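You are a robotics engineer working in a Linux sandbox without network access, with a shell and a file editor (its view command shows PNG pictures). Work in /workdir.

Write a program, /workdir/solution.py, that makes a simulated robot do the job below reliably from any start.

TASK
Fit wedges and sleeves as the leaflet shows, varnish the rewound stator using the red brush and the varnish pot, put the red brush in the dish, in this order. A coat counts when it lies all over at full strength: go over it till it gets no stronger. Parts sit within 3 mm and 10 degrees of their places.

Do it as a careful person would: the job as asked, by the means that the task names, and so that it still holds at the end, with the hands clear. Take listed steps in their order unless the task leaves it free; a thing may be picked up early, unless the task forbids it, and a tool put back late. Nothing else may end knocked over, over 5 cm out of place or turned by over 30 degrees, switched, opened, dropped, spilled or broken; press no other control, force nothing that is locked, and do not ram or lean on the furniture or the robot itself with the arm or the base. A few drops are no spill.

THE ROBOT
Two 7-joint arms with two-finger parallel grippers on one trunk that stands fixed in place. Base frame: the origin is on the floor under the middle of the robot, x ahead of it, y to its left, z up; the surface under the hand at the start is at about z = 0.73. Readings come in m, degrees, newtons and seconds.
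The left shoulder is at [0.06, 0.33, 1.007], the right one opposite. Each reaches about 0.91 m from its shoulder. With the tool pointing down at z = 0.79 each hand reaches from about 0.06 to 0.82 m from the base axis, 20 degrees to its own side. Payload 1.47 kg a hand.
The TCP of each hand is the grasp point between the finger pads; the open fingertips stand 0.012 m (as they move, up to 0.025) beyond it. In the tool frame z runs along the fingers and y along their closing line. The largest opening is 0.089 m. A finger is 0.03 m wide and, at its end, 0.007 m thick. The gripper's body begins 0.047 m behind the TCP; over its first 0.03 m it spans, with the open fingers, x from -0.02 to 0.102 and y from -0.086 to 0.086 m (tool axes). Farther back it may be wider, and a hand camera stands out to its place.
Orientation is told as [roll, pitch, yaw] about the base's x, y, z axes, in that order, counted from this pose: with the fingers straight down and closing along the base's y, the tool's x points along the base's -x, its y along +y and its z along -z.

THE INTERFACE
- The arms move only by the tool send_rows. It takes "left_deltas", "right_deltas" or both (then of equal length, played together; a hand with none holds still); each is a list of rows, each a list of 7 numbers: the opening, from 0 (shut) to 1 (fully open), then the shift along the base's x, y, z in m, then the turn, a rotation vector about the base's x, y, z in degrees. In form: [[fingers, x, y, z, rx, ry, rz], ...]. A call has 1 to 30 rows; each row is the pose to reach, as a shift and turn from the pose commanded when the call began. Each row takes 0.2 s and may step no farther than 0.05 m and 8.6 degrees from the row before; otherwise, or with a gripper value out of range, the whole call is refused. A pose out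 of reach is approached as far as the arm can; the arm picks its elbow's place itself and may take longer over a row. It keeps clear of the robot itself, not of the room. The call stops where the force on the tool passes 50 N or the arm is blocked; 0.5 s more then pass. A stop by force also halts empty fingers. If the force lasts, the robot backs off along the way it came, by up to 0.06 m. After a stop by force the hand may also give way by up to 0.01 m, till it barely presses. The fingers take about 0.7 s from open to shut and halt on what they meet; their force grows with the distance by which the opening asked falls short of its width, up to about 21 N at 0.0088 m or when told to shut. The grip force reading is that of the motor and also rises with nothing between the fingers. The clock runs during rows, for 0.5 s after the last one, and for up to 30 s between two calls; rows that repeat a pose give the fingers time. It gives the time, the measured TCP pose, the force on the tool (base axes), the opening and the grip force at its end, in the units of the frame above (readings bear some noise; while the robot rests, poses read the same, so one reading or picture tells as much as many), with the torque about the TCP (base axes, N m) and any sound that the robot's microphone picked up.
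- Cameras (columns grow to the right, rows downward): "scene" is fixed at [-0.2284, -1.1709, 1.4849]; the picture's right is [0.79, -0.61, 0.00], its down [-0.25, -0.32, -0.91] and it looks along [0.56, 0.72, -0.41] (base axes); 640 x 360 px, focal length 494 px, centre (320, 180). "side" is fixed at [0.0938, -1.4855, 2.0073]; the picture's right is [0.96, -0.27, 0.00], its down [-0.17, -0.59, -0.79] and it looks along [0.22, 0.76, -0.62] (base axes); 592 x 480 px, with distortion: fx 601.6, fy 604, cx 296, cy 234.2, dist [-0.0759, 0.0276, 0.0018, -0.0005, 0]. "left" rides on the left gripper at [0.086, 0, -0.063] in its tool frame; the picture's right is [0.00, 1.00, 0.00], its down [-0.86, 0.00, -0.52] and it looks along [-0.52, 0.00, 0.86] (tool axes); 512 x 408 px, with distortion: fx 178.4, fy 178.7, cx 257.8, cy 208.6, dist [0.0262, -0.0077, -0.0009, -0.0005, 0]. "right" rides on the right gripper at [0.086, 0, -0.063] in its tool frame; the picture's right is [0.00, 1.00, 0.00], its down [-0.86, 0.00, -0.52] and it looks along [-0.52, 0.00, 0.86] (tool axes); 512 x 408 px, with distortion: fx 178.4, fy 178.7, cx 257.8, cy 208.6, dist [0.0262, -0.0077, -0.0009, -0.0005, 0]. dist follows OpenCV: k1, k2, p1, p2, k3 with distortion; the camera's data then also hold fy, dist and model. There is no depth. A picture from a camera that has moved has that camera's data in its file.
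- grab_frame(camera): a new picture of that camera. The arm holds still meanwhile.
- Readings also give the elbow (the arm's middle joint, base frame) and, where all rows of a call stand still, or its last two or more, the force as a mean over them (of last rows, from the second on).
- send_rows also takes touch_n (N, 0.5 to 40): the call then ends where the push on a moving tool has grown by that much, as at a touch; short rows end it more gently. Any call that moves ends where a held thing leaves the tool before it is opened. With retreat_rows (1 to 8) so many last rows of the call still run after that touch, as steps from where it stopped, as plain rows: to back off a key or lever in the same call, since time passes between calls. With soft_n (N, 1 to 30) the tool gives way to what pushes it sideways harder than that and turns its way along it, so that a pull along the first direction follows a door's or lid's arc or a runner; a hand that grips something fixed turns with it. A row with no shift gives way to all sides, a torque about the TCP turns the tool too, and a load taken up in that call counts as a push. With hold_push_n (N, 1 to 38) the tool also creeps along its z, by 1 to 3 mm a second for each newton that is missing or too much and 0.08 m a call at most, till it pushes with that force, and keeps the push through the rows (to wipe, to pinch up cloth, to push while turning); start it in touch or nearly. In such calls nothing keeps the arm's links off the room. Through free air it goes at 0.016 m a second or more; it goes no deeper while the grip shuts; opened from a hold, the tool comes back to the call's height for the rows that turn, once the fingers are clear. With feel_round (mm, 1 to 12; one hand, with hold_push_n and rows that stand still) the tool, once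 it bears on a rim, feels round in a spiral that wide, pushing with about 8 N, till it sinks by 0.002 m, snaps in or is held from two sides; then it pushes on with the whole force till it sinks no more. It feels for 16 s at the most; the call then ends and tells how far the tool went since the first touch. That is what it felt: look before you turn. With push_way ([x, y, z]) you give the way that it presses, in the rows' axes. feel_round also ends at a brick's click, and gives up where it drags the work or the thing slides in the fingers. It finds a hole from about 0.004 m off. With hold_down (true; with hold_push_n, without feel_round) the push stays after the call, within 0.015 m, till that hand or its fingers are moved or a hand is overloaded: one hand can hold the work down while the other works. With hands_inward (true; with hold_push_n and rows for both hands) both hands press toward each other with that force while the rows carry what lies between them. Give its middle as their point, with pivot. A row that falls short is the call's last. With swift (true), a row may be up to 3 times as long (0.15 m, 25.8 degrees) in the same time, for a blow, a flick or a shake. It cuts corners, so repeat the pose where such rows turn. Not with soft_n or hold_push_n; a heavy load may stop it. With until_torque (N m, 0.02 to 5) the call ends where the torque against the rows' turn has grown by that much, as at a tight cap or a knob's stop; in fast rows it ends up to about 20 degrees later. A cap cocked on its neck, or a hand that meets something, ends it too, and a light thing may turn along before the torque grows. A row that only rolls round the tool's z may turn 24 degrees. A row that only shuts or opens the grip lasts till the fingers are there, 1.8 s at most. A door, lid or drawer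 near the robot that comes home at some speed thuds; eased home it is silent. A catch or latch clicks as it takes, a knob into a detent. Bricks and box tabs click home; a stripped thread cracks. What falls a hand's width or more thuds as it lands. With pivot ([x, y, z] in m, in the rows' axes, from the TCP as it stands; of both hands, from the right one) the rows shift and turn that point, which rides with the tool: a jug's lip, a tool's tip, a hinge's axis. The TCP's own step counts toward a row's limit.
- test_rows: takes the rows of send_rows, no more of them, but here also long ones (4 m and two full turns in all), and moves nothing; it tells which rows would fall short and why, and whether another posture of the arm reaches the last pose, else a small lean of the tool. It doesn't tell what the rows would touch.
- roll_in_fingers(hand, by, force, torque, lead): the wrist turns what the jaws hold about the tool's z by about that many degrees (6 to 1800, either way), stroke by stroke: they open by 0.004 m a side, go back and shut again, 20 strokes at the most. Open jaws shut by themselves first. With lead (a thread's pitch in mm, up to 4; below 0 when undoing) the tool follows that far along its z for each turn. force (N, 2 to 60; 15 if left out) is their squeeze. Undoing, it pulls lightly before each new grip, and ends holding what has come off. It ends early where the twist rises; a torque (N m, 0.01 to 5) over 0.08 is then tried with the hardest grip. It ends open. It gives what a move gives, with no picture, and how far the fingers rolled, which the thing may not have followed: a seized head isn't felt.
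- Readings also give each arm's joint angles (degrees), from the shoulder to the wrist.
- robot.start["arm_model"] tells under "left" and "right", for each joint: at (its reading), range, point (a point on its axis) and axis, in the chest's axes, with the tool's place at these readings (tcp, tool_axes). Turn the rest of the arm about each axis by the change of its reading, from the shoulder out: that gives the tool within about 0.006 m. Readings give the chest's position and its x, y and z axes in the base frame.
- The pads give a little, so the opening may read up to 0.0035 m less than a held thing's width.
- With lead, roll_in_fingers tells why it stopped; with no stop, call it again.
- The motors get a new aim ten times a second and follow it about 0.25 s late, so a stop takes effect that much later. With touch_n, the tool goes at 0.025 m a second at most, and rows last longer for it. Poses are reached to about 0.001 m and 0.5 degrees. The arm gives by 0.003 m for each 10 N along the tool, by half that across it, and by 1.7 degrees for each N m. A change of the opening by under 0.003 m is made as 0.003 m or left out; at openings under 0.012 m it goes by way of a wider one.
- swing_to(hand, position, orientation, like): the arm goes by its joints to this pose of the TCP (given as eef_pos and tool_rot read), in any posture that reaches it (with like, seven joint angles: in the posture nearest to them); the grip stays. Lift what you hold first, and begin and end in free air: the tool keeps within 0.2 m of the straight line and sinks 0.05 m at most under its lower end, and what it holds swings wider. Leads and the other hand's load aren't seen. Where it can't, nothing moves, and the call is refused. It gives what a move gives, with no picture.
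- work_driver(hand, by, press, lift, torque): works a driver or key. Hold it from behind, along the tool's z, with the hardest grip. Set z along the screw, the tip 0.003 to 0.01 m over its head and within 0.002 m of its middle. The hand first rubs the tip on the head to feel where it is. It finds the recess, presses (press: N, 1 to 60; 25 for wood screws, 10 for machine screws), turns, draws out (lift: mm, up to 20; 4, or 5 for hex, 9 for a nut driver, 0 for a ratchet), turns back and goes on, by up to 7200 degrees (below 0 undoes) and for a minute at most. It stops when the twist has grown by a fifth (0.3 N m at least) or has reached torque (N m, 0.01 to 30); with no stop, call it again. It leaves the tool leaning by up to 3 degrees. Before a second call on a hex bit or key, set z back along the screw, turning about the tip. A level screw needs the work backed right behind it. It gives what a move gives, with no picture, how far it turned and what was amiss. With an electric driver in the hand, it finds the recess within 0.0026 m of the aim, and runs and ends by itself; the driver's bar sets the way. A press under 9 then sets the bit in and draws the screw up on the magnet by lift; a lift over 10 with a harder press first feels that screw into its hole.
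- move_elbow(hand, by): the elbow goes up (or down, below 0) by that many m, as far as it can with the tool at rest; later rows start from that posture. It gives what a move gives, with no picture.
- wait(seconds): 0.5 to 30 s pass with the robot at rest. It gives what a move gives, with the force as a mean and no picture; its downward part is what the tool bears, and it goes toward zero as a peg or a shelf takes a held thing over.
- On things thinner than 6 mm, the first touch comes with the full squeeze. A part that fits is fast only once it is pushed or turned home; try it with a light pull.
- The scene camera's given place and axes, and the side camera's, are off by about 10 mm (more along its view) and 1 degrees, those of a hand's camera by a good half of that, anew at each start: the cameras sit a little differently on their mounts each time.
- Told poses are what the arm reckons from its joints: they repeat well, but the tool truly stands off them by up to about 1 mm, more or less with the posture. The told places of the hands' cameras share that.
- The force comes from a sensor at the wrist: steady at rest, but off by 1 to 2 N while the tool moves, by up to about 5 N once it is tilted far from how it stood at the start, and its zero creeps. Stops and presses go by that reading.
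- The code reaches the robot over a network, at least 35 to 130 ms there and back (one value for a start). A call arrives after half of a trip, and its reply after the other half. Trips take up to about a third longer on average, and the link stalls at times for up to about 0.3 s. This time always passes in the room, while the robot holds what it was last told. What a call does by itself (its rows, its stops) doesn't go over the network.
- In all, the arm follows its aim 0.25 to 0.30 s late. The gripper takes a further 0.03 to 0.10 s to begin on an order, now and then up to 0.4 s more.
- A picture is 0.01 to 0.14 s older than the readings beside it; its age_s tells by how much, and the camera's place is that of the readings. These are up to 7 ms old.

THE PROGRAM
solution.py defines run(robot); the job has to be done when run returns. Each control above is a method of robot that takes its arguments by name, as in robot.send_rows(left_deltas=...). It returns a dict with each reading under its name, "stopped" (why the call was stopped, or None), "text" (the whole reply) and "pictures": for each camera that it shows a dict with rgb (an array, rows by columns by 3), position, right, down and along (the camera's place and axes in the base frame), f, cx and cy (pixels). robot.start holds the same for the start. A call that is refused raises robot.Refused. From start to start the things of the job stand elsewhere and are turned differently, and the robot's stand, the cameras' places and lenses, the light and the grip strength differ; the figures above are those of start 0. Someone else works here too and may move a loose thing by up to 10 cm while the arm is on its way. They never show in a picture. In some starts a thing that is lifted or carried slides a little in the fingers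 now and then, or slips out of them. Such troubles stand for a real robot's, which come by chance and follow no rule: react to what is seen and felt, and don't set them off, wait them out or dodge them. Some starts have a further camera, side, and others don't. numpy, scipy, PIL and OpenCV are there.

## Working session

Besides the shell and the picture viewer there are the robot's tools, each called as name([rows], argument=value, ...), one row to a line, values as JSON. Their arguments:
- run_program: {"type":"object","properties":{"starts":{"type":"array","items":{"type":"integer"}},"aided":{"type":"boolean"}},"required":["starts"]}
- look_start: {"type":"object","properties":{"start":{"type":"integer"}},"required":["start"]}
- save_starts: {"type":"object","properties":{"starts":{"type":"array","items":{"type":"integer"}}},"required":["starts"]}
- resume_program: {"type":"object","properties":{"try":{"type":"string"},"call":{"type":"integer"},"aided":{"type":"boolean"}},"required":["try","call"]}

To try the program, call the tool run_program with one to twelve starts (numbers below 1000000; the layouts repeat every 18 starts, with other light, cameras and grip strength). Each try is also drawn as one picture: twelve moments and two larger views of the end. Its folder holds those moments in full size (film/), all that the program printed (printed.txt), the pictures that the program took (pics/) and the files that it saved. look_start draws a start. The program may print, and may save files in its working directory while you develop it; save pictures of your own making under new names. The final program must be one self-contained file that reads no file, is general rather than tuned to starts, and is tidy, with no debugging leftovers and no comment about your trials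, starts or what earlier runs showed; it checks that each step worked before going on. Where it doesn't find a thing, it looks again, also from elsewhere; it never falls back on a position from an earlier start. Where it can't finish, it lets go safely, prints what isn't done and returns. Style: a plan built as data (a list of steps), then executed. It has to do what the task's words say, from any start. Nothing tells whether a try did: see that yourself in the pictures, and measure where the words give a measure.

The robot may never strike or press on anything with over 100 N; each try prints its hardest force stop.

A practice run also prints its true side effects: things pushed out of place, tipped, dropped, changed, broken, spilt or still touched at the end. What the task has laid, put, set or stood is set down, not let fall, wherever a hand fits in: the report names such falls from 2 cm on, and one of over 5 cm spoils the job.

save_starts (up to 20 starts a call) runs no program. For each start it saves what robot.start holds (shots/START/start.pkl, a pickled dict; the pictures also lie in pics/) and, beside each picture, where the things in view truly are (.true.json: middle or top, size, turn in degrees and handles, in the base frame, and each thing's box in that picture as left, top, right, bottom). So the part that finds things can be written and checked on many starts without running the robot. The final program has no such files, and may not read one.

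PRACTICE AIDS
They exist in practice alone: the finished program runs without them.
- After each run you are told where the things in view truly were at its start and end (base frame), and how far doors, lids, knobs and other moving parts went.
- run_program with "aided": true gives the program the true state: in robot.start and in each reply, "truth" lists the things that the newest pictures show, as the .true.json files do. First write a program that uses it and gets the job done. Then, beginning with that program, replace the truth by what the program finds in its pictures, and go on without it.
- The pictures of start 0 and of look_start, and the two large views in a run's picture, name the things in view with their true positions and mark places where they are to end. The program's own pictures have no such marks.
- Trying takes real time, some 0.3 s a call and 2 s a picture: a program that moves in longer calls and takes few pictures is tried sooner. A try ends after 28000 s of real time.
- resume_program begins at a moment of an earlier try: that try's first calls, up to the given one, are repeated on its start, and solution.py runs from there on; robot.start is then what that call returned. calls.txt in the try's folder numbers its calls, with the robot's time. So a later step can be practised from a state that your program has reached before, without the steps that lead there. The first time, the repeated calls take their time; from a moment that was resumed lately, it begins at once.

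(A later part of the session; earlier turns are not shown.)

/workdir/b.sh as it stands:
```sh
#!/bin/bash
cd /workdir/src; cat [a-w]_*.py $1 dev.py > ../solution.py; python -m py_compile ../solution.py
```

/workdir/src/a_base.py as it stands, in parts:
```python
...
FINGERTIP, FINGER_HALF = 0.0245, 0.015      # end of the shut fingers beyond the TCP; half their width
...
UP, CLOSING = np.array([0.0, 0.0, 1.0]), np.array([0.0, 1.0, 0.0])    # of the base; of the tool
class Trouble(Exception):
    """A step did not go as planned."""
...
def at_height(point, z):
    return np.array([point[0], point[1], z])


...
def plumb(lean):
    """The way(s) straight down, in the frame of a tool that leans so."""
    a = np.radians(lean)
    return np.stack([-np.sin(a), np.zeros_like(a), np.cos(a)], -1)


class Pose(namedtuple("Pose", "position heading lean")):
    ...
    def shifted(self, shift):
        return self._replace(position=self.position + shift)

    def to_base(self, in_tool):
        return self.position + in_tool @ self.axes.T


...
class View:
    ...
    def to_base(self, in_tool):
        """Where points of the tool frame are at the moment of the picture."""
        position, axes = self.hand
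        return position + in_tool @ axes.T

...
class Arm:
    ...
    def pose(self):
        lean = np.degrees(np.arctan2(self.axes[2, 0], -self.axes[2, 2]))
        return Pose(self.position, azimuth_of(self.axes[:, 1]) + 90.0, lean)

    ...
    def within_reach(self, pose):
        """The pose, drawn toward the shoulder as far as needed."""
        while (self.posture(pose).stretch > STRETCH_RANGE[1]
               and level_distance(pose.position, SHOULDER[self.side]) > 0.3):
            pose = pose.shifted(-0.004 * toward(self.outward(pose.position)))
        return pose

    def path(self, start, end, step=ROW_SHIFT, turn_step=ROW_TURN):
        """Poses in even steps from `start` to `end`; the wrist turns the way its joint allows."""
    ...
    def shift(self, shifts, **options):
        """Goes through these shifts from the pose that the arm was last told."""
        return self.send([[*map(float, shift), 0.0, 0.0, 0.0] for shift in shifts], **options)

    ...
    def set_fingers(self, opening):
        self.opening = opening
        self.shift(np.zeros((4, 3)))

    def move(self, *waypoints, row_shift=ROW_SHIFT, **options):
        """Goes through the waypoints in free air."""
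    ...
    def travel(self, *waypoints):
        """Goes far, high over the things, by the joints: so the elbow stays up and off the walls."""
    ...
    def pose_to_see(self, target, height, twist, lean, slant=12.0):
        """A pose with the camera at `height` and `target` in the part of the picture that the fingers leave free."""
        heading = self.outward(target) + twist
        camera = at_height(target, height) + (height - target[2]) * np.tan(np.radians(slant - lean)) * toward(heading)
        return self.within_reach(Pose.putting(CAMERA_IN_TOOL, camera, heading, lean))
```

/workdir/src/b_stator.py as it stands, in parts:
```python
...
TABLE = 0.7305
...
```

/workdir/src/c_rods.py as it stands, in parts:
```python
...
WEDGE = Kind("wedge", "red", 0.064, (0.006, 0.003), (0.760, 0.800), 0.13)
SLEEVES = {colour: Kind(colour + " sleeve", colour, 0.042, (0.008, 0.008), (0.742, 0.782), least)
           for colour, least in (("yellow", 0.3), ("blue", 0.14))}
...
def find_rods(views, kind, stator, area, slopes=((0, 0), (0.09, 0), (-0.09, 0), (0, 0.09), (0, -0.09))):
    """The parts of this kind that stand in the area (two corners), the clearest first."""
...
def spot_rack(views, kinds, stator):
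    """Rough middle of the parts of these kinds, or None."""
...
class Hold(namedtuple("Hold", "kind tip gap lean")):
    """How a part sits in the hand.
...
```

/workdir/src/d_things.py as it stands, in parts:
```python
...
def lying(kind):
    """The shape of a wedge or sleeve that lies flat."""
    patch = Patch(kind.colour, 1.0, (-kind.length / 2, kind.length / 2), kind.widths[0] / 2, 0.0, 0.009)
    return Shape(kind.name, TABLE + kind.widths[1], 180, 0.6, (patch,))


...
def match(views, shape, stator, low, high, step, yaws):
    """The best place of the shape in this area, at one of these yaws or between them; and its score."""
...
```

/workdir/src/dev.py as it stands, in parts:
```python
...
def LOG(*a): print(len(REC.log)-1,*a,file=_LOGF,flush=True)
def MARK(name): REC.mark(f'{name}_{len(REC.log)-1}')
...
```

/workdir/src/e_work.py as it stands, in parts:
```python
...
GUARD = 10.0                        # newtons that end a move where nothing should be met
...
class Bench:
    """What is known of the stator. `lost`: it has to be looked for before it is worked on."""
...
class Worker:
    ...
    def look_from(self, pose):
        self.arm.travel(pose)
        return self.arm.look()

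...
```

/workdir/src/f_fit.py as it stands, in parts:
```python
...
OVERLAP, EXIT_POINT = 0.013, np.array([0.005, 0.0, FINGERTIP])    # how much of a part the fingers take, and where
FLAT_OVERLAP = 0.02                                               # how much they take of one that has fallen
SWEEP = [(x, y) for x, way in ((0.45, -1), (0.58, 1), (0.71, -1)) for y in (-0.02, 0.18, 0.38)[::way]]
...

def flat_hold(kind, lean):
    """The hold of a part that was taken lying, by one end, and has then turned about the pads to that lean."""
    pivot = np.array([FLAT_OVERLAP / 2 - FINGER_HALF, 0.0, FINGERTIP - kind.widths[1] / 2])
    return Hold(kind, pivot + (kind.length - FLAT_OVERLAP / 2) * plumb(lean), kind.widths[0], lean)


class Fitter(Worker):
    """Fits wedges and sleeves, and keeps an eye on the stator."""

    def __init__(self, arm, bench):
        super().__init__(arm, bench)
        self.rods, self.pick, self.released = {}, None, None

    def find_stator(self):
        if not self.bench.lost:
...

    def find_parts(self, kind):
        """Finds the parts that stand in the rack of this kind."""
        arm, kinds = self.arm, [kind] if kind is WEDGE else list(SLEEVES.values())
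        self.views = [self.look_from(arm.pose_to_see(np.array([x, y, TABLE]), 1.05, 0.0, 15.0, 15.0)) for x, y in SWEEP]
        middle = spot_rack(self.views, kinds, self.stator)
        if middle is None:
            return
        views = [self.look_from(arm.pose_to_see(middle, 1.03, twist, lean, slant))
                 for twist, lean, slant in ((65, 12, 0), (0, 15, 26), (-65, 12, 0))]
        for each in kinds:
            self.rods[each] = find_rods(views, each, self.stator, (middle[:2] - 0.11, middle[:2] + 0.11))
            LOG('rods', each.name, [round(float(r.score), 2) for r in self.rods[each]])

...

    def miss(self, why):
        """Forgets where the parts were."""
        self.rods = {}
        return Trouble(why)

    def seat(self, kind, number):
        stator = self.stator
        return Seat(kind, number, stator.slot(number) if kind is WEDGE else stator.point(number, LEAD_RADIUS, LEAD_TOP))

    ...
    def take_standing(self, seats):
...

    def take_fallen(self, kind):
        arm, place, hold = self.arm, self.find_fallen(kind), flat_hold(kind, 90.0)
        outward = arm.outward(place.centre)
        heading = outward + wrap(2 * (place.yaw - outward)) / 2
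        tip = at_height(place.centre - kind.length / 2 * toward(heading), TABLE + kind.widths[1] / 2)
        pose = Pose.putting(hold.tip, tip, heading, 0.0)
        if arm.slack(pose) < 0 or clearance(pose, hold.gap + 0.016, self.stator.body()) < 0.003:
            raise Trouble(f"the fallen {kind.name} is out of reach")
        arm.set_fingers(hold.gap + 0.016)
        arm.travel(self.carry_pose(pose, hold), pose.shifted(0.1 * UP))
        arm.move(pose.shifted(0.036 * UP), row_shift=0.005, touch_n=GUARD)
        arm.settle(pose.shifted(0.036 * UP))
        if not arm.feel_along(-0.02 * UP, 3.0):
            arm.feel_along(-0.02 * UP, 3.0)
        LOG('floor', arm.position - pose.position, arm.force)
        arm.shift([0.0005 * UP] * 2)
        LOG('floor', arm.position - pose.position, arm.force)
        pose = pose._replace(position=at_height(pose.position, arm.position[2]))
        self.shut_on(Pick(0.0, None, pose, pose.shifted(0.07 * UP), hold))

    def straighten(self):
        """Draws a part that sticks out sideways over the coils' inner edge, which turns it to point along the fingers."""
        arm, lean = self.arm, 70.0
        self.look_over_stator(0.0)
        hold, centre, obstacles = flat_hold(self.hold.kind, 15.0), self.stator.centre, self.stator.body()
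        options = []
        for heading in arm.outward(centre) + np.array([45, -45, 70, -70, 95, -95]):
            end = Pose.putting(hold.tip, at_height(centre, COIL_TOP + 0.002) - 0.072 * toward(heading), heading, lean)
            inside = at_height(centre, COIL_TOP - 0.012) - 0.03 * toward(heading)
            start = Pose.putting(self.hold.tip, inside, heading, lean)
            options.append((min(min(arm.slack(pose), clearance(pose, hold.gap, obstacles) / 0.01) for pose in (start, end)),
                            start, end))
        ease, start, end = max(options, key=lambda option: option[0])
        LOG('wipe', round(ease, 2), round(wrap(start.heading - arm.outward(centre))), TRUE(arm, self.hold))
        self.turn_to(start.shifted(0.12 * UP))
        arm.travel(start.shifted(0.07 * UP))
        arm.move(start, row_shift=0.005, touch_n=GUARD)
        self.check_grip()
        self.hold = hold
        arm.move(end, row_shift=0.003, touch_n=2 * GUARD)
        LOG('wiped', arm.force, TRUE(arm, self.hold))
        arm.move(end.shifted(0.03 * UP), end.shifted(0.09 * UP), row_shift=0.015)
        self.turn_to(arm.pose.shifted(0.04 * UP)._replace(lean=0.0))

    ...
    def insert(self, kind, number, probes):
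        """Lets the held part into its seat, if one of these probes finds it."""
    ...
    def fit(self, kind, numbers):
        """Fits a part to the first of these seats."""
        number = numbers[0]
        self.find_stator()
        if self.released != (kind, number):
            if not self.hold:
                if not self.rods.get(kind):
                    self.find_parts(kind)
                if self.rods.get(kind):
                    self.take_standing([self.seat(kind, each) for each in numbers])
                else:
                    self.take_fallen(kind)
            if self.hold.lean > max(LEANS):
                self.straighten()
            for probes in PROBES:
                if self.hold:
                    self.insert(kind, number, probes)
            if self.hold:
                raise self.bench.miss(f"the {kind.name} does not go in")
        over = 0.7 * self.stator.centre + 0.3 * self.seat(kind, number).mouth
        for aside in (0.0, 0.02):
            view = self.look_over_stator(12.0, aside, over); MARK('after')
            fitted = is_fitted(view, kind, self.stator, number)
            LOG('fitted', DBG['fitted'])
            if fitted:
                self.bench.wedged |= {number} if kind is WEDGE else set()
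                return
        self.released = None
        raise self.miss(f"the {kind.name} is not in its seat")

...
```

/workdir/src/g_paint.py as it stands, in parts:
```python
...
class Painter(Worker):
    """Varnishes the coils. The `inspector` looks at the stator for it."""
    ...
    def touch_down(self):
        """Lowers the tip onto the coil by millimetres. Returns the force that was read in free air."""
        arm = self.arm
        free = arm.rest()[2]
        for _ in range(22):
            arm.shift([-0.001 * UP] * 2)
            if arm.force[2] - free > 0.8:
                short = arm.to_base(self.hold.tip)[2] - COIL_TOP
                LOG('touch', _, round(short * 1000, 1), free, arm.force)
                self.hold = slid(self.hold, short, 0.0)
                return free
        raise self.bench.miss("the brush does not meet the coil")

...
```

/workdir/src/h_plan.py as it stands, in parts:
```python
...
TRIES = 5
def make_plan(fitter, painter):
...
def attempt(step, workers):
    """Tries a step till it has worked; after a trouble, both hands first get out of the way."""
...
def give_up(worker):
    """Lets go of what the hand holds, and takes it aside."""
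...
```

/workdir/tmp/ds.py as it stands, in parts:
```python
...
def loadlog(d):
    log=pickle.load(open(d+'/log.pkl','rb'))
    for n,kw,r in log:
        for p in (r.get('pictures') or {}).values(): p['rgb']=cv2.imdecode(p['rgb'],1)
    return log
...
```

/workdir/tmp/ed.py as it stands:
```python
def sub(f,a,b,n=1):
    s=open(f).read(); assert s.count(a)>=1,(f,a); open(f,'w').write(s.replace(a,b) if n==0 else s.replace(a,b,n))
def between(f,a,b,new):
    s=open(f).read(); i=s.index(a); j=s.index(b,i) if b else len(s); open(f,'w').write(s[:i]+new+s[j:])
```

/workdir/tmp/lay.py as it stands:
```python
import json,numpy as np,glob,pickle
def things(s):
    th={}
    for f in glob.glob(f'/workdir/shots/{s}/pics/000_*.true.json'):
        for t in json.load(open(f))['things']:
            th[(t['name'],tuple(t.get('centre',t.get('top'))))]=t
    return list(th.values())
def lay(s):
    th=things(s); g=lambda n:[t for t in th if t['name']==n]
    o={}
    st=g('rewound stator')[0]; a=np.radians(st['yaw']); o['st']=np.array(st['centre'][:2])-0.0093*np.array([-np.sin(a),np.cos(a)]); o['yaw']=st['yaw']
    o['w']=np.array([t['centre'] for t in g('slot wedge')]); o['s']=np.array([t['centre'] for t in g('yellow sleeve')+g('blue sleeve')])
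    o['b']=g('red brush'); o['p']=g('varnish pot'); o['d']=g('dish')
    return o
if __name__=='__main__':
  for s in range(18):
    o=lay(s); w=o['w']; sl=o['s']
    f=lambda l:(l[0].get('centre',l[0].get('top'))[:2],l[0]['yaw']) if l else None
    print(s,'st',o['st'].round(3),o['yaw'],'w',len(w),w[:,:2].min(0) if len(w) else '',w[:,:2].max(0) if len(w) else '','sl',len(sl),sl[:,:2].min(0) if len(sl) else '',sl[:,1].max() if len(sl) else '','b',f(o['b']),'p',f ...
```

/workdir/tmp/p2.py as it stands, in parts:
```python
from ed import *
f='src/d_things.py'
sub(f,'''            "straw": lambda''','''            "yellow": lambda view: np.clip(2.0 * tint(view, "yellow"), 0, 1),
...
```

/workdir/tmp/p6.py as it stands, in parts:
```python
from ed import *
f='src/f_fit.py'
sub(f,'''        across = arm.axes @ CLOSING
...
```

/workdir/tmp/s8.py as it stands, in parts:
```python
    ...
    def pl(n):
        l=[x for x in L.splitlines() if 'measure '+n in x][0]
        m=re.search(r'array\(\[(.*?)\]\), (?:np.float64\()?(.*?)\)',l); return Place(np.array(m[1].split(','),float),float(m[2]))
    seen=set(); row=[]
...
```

View /workdir/tmp/v2.png

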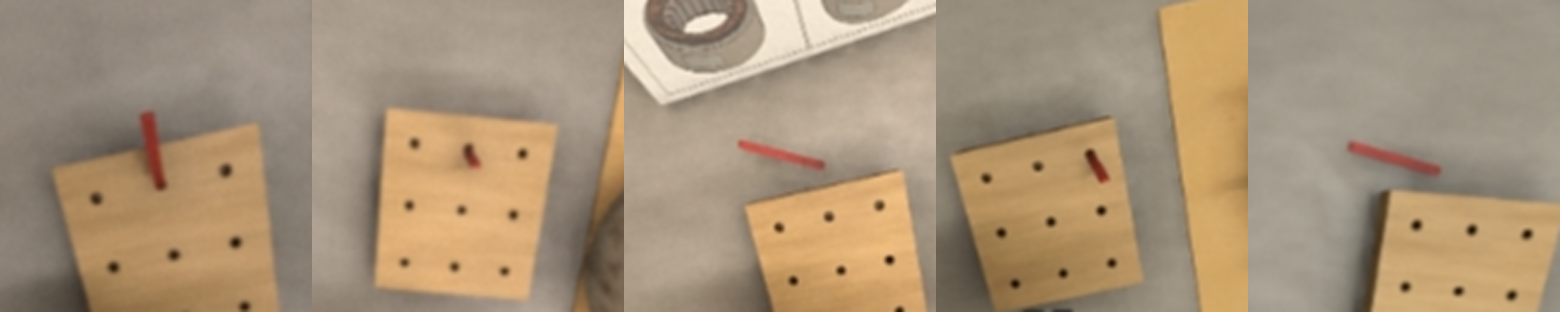

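```bash
cd /workdir; cat > tmp/p7.py <<'E'
from ed import *
f='src/f_fit.py'
sub(f,'''        self.rods, self.pick, self.released = {}, None, None
''','''        self.racks, self.rods = {}, {}    # for each kind: the middle of its rack, and the parts that stand in it
        self.pick, self.released, self.dropped = None, None, set()
''')
between(f,'''    def find_parts(self, kind):''','''    def miss(self, why):''','''    def find_standing(self, kind, views):
        """Finds the parts that stand in the rack of this kind: where it was last seen, or where the views show it."""
        arm, kinds = self.arm, [kind] if kind is WEDGE else list(SLEEVES.values())
        for middle in (self.racks.pop(kind, None), spot_rack(views, kinds, self.stator)):
            if middle is None:
                continue
            close = [self.look_from(arm.pose_to_see(middle, 1.03, twist, lean, slant))
                     for twist, lean, slant in ((65, 12, 0), (0, 15, 26), (-65, 12, 0))]
            for each in kinds:
                self.rods[each] = find_rods(close, each, self.stator, (middle[:2] - 0.11, middle[:2] + 0.11))
                LOG('rods', each.name, [round(float(r.score), 2) for r in self.rods[each]])
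            if self.rods[kind]:
                self.racks.update(dict.fromkeys(kinds, np.mean([rod.top for each in kinds for rod in self.rods[each]], 0)))
                return
        raise Trouble(f"no {kind.name} is to be seen")

    def find_fallen(self, kind, views):
        """The place of a part of this kind that lies flat, or None."""
        shape, yaws = lying(kind), np.arange(0.0, 181.0, 7.5)
        found = [match([view], shape, self.stator, view.position[:2] - 0.17, view.position[:2] + 0.17, 0.0015, yaws)
                 for view in views]
        LOG('fallen', [(p.centre[:2].round(3).tolist(), round(float(s), 2)) for p, s in found])
        for place, score in sorted(found, key=lambda pair: -pair[1])[:3]:
            for height in (1.03, 1.0):
                if score > shape.least:
                    view = self.look_from(self.arm.pose_to_see(place.centre, height, 0.0, 10.0, 10.0)); MARK('fallen')
                    place, score = match([view], shape, self.stator, place.centre[:2] - 0.06, place.centre[:2] + 0.06,
                                         0.001, place.yaw + np.arange(-15.0, 15.1, 2.5))
                    LOG('fallen', score, place)
            if score > shape.least:
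                return place
        return None

''')
sub(f,'''    def take_fallen(self, kind):
        arm, place, hold = self.arm, self.find_fallen(kind), flat_hold(kind, 90.0)
''','''    def take_fallen(self, kind, place):
        arm, hold = self.arm, flat_hold(kind, 90.0)
''')
sub(f,'''    def straighten(self):''','''    def fetch(self, seats):
        """Takes a part for the first of these seats."""
        kind = seats[0].kind
        if self.pick:    # the last part that was taken has not come to its seat
            self.dropped.add(kind)
        if not self.rods.get(kind):
            views = [self.look_from(self.arm.pose_to_see(np.array([x, y, TABLE]), 1.05, 0.0, 15.0, 15.0)) for x, y in SWEEP]
            place = self.find_fallen(kind, views) if kind in self.dropped else None
            if place:
                self.take_fallen(kind, place)
                return
            self.find_standing(kind, views)
        self.take_standing(seats)

    def straighten(self):''')
between(f,'''                if not self.rods.get(kind):
                    self.find_parts(kind)''','''            if self.hold.lean >''','''                self.fetch([self.seat(kind, each) for each in numbers])
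''')
sub(f,'''                self.bench.wedged |= {number} if kind is WEDGE else set()
''','''                self.bench.wedged |= {number} if kind is WEDGE else set()
                self.pick = None
''')
sub('src/d_things.py','180, 0.6, (patch,))','180, 0.72, (patch,))')
E
PYTHONPATH=tmp python tmp/p7.py
cat > src/x_drop.py <<'E'

# dev test: resumed just before the last wedge is looked for
def run(robot):
    bench = Bench()
    fitter = Fitter(Arm(robot, "left"), bench)
    painter = Painter(Arm(robot, "right"), bench, fitter)
    bench.wedged |= set(range(0, 16, 2))
    fitter.dropped.add(WEDGE)
    plan = make_plan(fitter, painter)
    plan = plan[:3] + plan[12:13] + plan[-1:]
    while plan and attempt(plan[0], (painter, fitter)):
        plan.pop(0)
    if plan: give_up(fitter)
    print('left', len(plan))
E
./b.sh x_drop.py; for s in 2 6 9 13; do grep fitted runs/031_start$s/log.txt | tail -1; done
```

```text
422 fitted 0.83
431 fitted 1.09
414 fitted 0.83
458 fitted 0.95
```

resume_program(try="runs/031_start6", call=431, aided=true)

```text
start 6: the program ran to its end; ended at 1083 s after 372 calls; force stops 0; side effects: none; picture: runs/032_start6/film.png
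truly, at the start (base frame, m): slot wedge middle [0.592, 0.159, 0.768], turned 0.0 degrees; slot wedge middle [0.638, 0.231, 0.768], turned 0.0 degrees; slot wedge middle [0.638, 0.195, 0.768], turned 0.0 degrees; slot wedge middle [0.638, 0.159, 0.768], turned 0.0 degrees; slot wedge middle [0.678, 0.231, 0.768], turned 0.0 degrees; slot wedge middle [0.678, 0.195, 0.768], turned 0.0 degrees; yellow sleeve middle [0.5, 0.249, 0.761], turned -90.0 degrees; blue sleeve middle [0.5, 0.177, 0.761], turned -90.0 degrees; yellow sleeve middle [0.5, 0.213, 0.761], turned -90.0 degrees; blue sleeve middle [0.5, 0.141, 0.761], turned -90.0 degrees; red brush middle [0.467, -0.247, 0.737], turned 116.0 degrees; rewound stator middle [0.547, 0.007, 0.812], turned 88.0 degrees; varnish pot middle [0.609, -0.286, 0.761], turned -139.0 degrees; dish top [0.742, -0.282, 0.734], turned 2.0 degrees
truly, at the end (base frame, m): slot wedge middle [0.573, -0.043, 0.795], turned 108.0 degrees; slot wedge middle [0.525, 0.046, 0.795], turned -52.0 degrees; slot wedge middle [0.506, 0.017, 0.795], turned -12.0 degrees; slot wedge middle [0.511, -0.018, 0.795], turned 26.0 degrees; slot wedge middle [0.559, 0.058, 0.795], turned -92.0 degrees; slot wedge middle [0.583, -0.013, 0.736], turned 165.0 degrees; yellow sleeve middle [0.5, 0.249, 0.761], turned -90.0 degrees; blue sleeve middle [0.5, 0.177, 0.761], turned -90.0 degrees; yellow sleeve middle [0.5, 0.213, 0.761], turned -90.0 degrees; blue sleeve middle [0.5, 0.141, 0.761], turned -90.0 degrees; red brush middle [0.467, -0.247, 0.737], turned 116.0 degrees; rewound stator middle [0.547, 0.007, 0.812], turned 88.0 degrees; varnish pot middle [0.609, -0.286, 0.761], turned -139.0 degrees; dish top [0.742, -0.282, 0.734], turned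 2.0 degrees
fit wedge 9: stopped in row 20 (left hand): the held thing left the to
fit wedge 9: the wedge is not where it was
fit wedge 9: the wedge is not where it was
fit wedge 9: the wedge is not where it was
fit wedge 9: the wedge is not where it was
left 2
```

```bash
cd /workdir; sed -e 's/np.float64//g' runs/032_start6/log.txt | cut -c1-240 | head -24; python - <<'E'
import sys; sys.path.insert(0,'tmp')
import os; os.chdir('tmp')
from lib import *
log=loadlog('../runs/032_start6')
k=[i for i,(n,kw,r) in enumerate(log) if r.get('stopped') and 'left the' in r['stopped']][0]
for i in range(k-16,k+2):
    n,kw,r=log[i]; print(i,n,r.get('left_eef_pos'),r.get('left_tool_rot'),r.get('left_force'),r.get('left_finger_gap'),[ (t['centre'],t.get('tilt')) for t in r.get('truth',[]) if 'wedge' in t['name'] and abs(t['centre'][2]-.795)>.002][-1:])
E
```

```text
39 stator left [0.558  0.0068 0.8201] 87.4 [-1.8  2.2 -8.6  2.7  0.5 -0. ] [14, 18, 18, 18, 18] 0.06
75 fallen [([0.281, 0.277], 0.18), ([0.509, 0.16], 0.17), ([0.282, -0.077], 0.14), ([0.497, 0.152], 0.21), ([0.724, 0.22], 0.85), ([0.725, 0.224], 0.67), ([0.725, 0.225], 0.68), ([0.724, 0.221], 0.85), ([0.869, 0.154], 0.46)]
79 fallen 0.896635061763277 Place(centre=array([0.72444142, 0.22146398, 0.7335    ]), yaw=(62.943612894805895))
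82 fallen 0.9072948163334403 Place(centre=array([0.72367854, 0.22019077, 0.7335    ]), yaw=(62.959022707912894))
89 floor [-5.34886231e-05  3.60824385e-04  9.00000000e-04] [ 0.2 -0.8  1.1]
90 floor [4.65113769e-05 2.60824385e-04 9.00000000e-04] [ 0.3 -0.7  0.8]
91 gap 0.0061
98 refit (18, array([-0.24, -0.3 ,  0.04]), 0.05)
99 wipe 0.81 -70 true centre off [-0.4  0.4  1. ] tilt 90
108 TROUBLE fit wedge 9 stopped in row 20 (left hand): the held thing left the tool; the commanded pose is now the measured one
153 fallen [([0.281, 0.281], 0.19), ([0.509, 0.16], 0.18), ([0.282, 0.03], 0.18), ([0.497, 0.152], 0.22), ([0.474, 0.178], 0.16), ([0.616, 0.22], 0.16), ([0.807, 0.213], 0.16), ([0.835, 0.013], 0.44), ([0.868, 0.154], 0.45)]
165 rods wedge [1.42, 1.4, 1.37]
165 --- wedge 16 score -0.4
170 TROUBLE fit wedge 9 the wedge is not where it was
217 fallen [([0.346, 0.286], 0.13), ([0.508, 0.16], 0.17), ([0.282, -0.073], 0.14), ([0.498, 0.153], 0.16), ([0.474, 0.134], 0.17), ([0.655, 0.22], 0.16), ([0.809, 0.215], 0.15), ([0.835, 0.015], 0.37), ([0.881, -0.114], 0.41)]
229 rods wedge [1.41, 1.34, 1.23]
229 --- wedge 16 score 0.21
234 TROUBLE fit wedge 9 the wedge is not where it was
280 fallen [([0.281, 0.28], 0.16), ([0.493, 0.149], 0.17), ([0.354, -0.059], 0.17), ([0.498, 0.152], 0.16), ([0.479, 0.135], 0.17), ([0.659, 0.22], 0.16), ([0.808, 0.212], 0.17), ([0.834, 0.013], 0.41), ([0.882, -0.114], 0.45)]
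292 rods wedge [1.4, 1.36, 1.35, 1.04]
292 --- wedge 16 score 0.27
297 TROUBLE fit wedge 9 the wedge is not where it was
343 fallen [([0.317, 0.299], 0.13), ([0.508, 0.159], 0.19), ([0.337, 0.015], 0.13), ([0.497, 0.152], 0.18), ([0.487, 0.161], 0.16), ([0.655, 0.22], 0.17), ([0.81, 0.213], 0.2), ([0.836, 0.013], 0.42), ([0.872, 0.154], 0.46)]
355 rods wedge [1.34, 1.34, 1.33, 1.0]
92 send_rows [0.7359, 0.2441, 0.8262] [-0.2, 0.0, -117.1] [0.5, -0.8, 0.6] 0.0061 [([0.723, 0.219, 0.802], 90)]
93 send_rows [0.7362, 0.244, 0.9395] [0.0, 0.1, -117.0] [0.3, -0.3, 0.6] 0.0061 [([0.724, 0.219, 0.915], 90)]
94 swing_to [0.6526, 0.1805, 0.9628] [0.2, 0.2, -148.8] [0.7, -0.8, 0.4] 0.0061 [([0.629, 0.166, 0.938], 90)]
95 swing_to [0.5698, 0.1172, 0.9851] [-0.1, -0.1, 179.1] [1.3, -0.9, 0.9] 0.0061 [([0.542, 0.117, 0.961], 90)]
96 swing_to [0.4858, 0.054, 1.0067] [-0.1, 0.2, 146.8] [0.4, -0.6, 0.7] 0.0061 [([0.463, 0.069, 0.982], 90)]
97 wait [0.4863, 0.0533, 1.0074] [-0.1, 0.2, 147.0] [0.6, -0.7, 0.6] 0.0061 [([0.463, 0.068, 0.983], 90)]
98 grab_frame None None None None [([0.463, 0.068, 0.983], 90)]
99 wait [0.4863, 0.0533, 1.0074] [-0.1, 0.2, 147.0] [0.5, -1.0, 0.8] 0.0061 [([0.463, 0.068, 0.983], 90)]
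100 swing_to [0.4862, 0.0533, 1.0074] [-0.1, 0.2, 147.0] [0.6, -0.9, 0.7] 0.0061 [([0.463, 0.068, 0.983], 90)]
101 swing_to [0.5654, 0.0374, 1.0167] [0.0, -0.1, 149.6] [0.6, -1.0, 0.6] 0.0061 [([0.542, 0.051, 0.992], 90)]
102 swing_to [0.5652, 0.0375, 1.0169] [0.0, 0.0, 113.4] [0.5, -0.6, 0.6] 0.0061 [([0.554, 0.062, 0.993], 90)]
103 swing_to [0.5653, 0.0376, 1.0177] [0.0, 0.0, 77.1] [0.8, -1.0, 0.8] 0.0061 [([0.571, 0.064, 0.993], 90)]
104 swing_to [0.5652, 0.037, 1.0183] [-0.1, 35.1, 76.8] [0.6, -0.9, 0.6] 0.0061 [([0.567, 0.045, 0.982], 55)]
105 swing_to [0.5645, 0.0374, 1.0167] [-0.3, 70.2, 76.4] [0.5, -0.8, 0.7] 0.0061 [([0.562, 0.024, 0.982], 20)]
106 swing_to [0.5647, 0.0375, 0.9671] [-0.3, 70.1, 76.5] [0.4, -0.9, 0.7] 0.0061 [([0.562, 0.024, 0.933], 20)]
107 send_rows [0.5651, 0.0372, 0.8971] [0.9, 69.9, 78.0] [0.5, -0.9, 0.5] 0.0061 [([0.562, 0.024, 0.863], 20)]
108 send_rows [0.5784, 0.095, 0.8945] [-0.5, 70.1, 76.8] [0.4, -0.9, 0.8] 0.0 [([0.583, -0.013, 0.736], 90)]
109 wait [0.5784, 0.095, 0.8944] [-0.5, 70.1, 76.7] [0.5, -1.1, 0.7] 0.0 [([0.583, -0.013, 0.736], 90)]
```

```bash
cd /workdir; cat > tmp/p8.py <<'E'
from ed import *
f='src/f_fit.py'
sub(f,'FLAT_OVERLAP = 0.02 ','FLAT_OVERLAP = 0.03 ')
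sub(f,'''        arm.shift([0.0005 * UP] * 2)
        LOG('floor', arm.position - pose.position, arm.force)
''','''        arm.shift([-0.001 * UP] * 2)
        LOG('floor', arm.position - pose.position, arm.force)
''')
sub(f,'''        arm.move(end, row_shift=0.003, touch_n=2 * GUARD)
''','''        for t in np.linspace(0.2, 1, 14):
            arm.move(start.shifted(t * (end.position - start.position)), row_shift=0.003, touch_n=2 * GUARD)
            tt = [x for x in REC.truth if 'wedge' in x['name'] and x['centre'][2] > 0.8][0]
            LOG('w', round(t, 2), arm.force, arm.gap, (((tt['centre'] - arm.position) @ arm.axes) * 1000).round(1), tt['tilt'])
''')
E
cp src/f_fit.py tmp/f_fit_before_p8.py; PYTHONPATH=tmp python tmp/p8.py; sed -i 's/^    plan = make_plan(fitter, painter)$/    global TRIES; TRIES = 1; plan = make_plan(fitter, painter)/' src/x_drop.py; ./b.sh x_drop.py
```

```text
(no output)
```

resume_program(try="runs/031_start6", call=431, aided=true)

```text
start 6: the program ran to its end; ended at 856 s after 187 calls; force stops 0; side effects: none; picture: runs/033_start6/film.png
truly, at the start (base frame, m): slot wedge middle [0.592, 0.159, 0.768], turned 0.0 degrees; slot wedge middle [0.638, 0.231, 0.768], turned 0.0 degrees; slot wedge middle [0.638, 0.195, 0.768], turned 0.0 degrees; slot wedge middle [0.638, 0.159, 0.768], turned 0.0 degrees; slot wedge middle [0.678, 0.231, 0.768], turned 0.0 degrees; slot wedge middle [0.678, 0.195, 0.768], turned 0.0 degrees; yellow sleeve middle [0.5, 0.249, 0.761], turned -90.0 degrees; blue sleeve middle [0.5, 0.177, 0.761], turned -90.0 degrees; yellow sleeve middle [0.5, 0.213, 0.761], turned -90.0 degrees; blue sleeve middle [0.5, 0.141, 0.761], turned -90.0 degrees; red brush middle [0.467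, -0.247, 0.737], turned 116.0 degrees; rewound stator middle [0.547, 0.007, 0.812], turned 88.0 degrees; varnish pot middle [0.609, -0.286, 0.761], turned -139.0 degrees; dish top [0.742, -0.282, 0.734], turned 2.0 degrees
truly, at the end (base frame, m): slot wedge middle [0.601, -0.021, 0.795], turned -31.0 degrees; slot wedge middle [0.537, -0.041, 0.795], turned -111.0 degrees; slot wedge middle [0.573, -0.043, 0.795], turned 108.0 degrees; slot wedge middle [0.525, 0.046, 0.795], turned -52.0 degrees; slot wedge middle [0.506, 0.017, 0.795], turned -12.0 degrees; slot wedge middle [0.511, -0.018, 0.795], turned 26.0 degrees; slot wedge middle [0.591, 0.045, 0.795], turned -130.0 degrees; slot wedge middle [0.608, 0.013, 0.795], turned 8.0 degrees; yellow sleeve middle [0.5, 0.249, 0.761], turned -90.0 degrees; blue sleeve middle [0.5, 0.177, 0.761], turned -90.0 degrees; yellow sleeve middle [0.5, 0.213, 0.761], turned -90.0 degrees; blue sleeve middle [0.5, 0.141, 0.761], turned -90.0 degrees; red brush middle [0.467, -0.247, 0.737], turned 116.0 degrees; rewound stator middle [0.547, 0.007, 0.812], turned 88.0 degrees; varnish pot middle [0.609, -0.286, 0.761], turned -139.0 degrees; dish top [0.742, -0.282, 0.734], turned 2.0 degrees
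left 0
```

```bash
cd /workdir; sed -e 's/np.float64//g' runs/033_start6/log.txt | cut -c1-200 | tail -n +5
```

```text
91 floor [0.00027821 0.00056948 0.0007    ] [ 0.5 -0.7  1.1]
92 floor [0.00047821 0.00056948 0.0007    ] [ 0.1 -0.7  2.8]
93 gap 0.0061
100 refit (18, array([-0.36, -0.33,  0.04]), 0.08)
101 wipe 0.8 -70 true centre off [-0.2  0.7  0.9] tilt 90
110 w 0.2 [ 0.4 -1.   0.7] 0.0061 [-17.8  -0.6  24.2] 20
111 w 0.26 [ 0.4 -0.8  0.8] 0.0061 [-18.1   0.6  23.4] 20
112 w 0.32 [-0.3 -3.5  0.1] 0.0061 [-17.6  -0.2  23.9] 20
113 w 0.38 [ 0.2 -1.6  1. ] 0.0061 [-17.1  -0.4  29.9] 8
114 w 0.45 [-0.3 -2.9  1.2] 0.0061 [-16.9   0.4  30.8] 5
115 w 0.51 [ 0.4 -3.1  0.8] 0.0061 [-15.9  -0.2  33.5] 1
116 w 0.57 [-0.2 -2.8  0.7] 0.0061 [-13.9   0.1  38.3] 10
117 w 0.63 [ 0.1 -3.   0.8] 0.0061 [-12.    0.4  40.7] 17
118 w 0.69 [-0.4 -2.3  1.2] 0.0061 [-9.1 -0.1 43.1] 23
119 w 0.75 [ 0.4 -2.9  1.2] 0.0061 [-7.4  0.4 45.2] 30
120 w 0.82 [ 0.4 -2.3  1.5] 0.0061 [-4.8  0.5 47.3] 35
121 w 0.88 [ 0.5 -2.4  1.5] 0.0061 [-2.6 -0.5 48.5] 41
122 w 0.94 [-0.2 -2.3  1.6] 0.0061 [-0.5  0.2 49.8] 45
123 w 1.0 [ 0.6 -0.7  1.5] 0.0061 [ 0.7  0.  50.3] 48
124 wiped [ 0.6 -0.7  1.5] true centre off [ 5.4 -0.3 11.4] tilt 48
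134 refit (18, array([ 0.05,  0.07, -0.01]), 0.06)
137 refit (18, array([ 0.14, -0.27,  0.  ]), 0.04)
138 tip wedge 0.006 15.0 [7.9 0.  2.1] true centre off [ 5.7  0.2 10.9] tilt 22
148 err [ 0.2  0.9 -2.1] 76 true centre off [-1.7  0.1  8.9] tilt 5
149 touch 4.9 [1.1 0.  0.5]
156 refit (18, array([-0.36,  0.09, -0.04]), 0.06)
159 refit (18, array([ 0.04, -0.17,  0.03]), 0.07)
160 tip wedge 0.006 15.0 [1.4 0.  0.4] true centre off [-1.1  0.7  9.6] tilt 20
167 err [-0.3  0.2  1.7] 76 true centre off [-3.1  0.2  9.2] tilt 5
169 touch 16.9 [-0.4 -0.4 -3. ]
170 wiggle 0.0025 3.4
171 wiggle -0.0025 -1.2
179 refit (18, array([ 0.39,  0.67, -0.02]), 0.04)
179 fitted 1.05
```

```bash
cd /workdir; cat > tmp/p9.py <<'E'
from ed import *
f='src/f_fit.py'
between(f,'FLAT_OVERLAP = ','SWEEP = ','')
between(f,'''def flat_hold(''','''class Fitter(''','''def flat_holds(kind):
    """How a part sits in the hand that has taken it lying, by one end; and how after it has been turned downward."""
    gap, thickness = kind.widths
    end = np.array([0.46 * kind.length - FINGER_HALF, 0.0, FINGERTIP - thickness / 2])
    return [Hold(kind, end + [-kind.length, 0, 0], gap, 90.0),
            Hold(kind, end + [-0.002, 0, -0.002] + kind.length * plumb(20.0), gap, 20.0)]


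''')
sub(f,'flat_hold(kind, 90.0)','flat_holds(kind)[0]')
sub(f,'flat_hold(self.hold.kind, 15.0)','flat_holds(self.hold.kind)[1]')
between(f,'''        for t in np.linspace(0.2, 1, 14):''','''        LOG('wiped',''','''        arm.move(end, row_shift=0.003, touch_n=2 * GUARD)
''')
sub(f,'''        LOG('floor', arm.position - pose.position, arm.force)
        arm.shift([-0.001 * UP] * 2)
''','''        arm.shift([-0.001 * UP] * 2)
''')
E
PYTHONPATH=tmp python tmp/p9.py; cat > src/x_drop.py <<'E'

# dev test: one wedge and one sleeve are let fall beside their racks and taken up again
def run(robot):
    bench = Bench()
    fitter = Fitter(Arm(robot, "left"), bench)
    painter = Painter(Arm(robot, "right"), bench, fitter)
    real = fitter.shut_on
    done = set()
    def shut_on(pick):
        real(pick)
        kind = pick.hold.kind
        if kind not in done:
            done.add(kind)
            arm = fitter.arm
            p = arm.pose
            mid = fitter.racks[kind]
            to = at_height(mid, 0) + ([0.03, 0.13 if mid[1] < 0.3 else -0.13, 0] if kind is WEDGE else [-0.07, 0.03, 0]) - at_height(p.to_base(pick.hold.tip), 0)
            q = arm.within_reach(p.shifted(to)._replace(lean=p.lean + 15))
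            arm.travel(q); arm.move(q.shifted(-0.08 * UP))
            arm.set_fingers(0.02); arm.set_fingers(0.0)
            LOG('DROP', [(t['centre'], t.get('tilt')) for t in REC.truth if kind.name in t['name'] and 20 < t.get('tilt') < 160])
            arm.move(q)
            fitter.rods = {}
    fitter.shut_on = shut_on
    plan = make_plan(fitter, painter)
    global TRIES; TRIES = 2
    for step in plan[:3] + plan[4:5] + plan[13:14] + plan[-1:]:
        ok = attempt(step, (painter, fitter))
        LOG('STEP', step.name, ok)
        if not ok: give_up(fitter); fitter.pick = None
E
./b.sh x_drop.py
```

```text
(no output)
```

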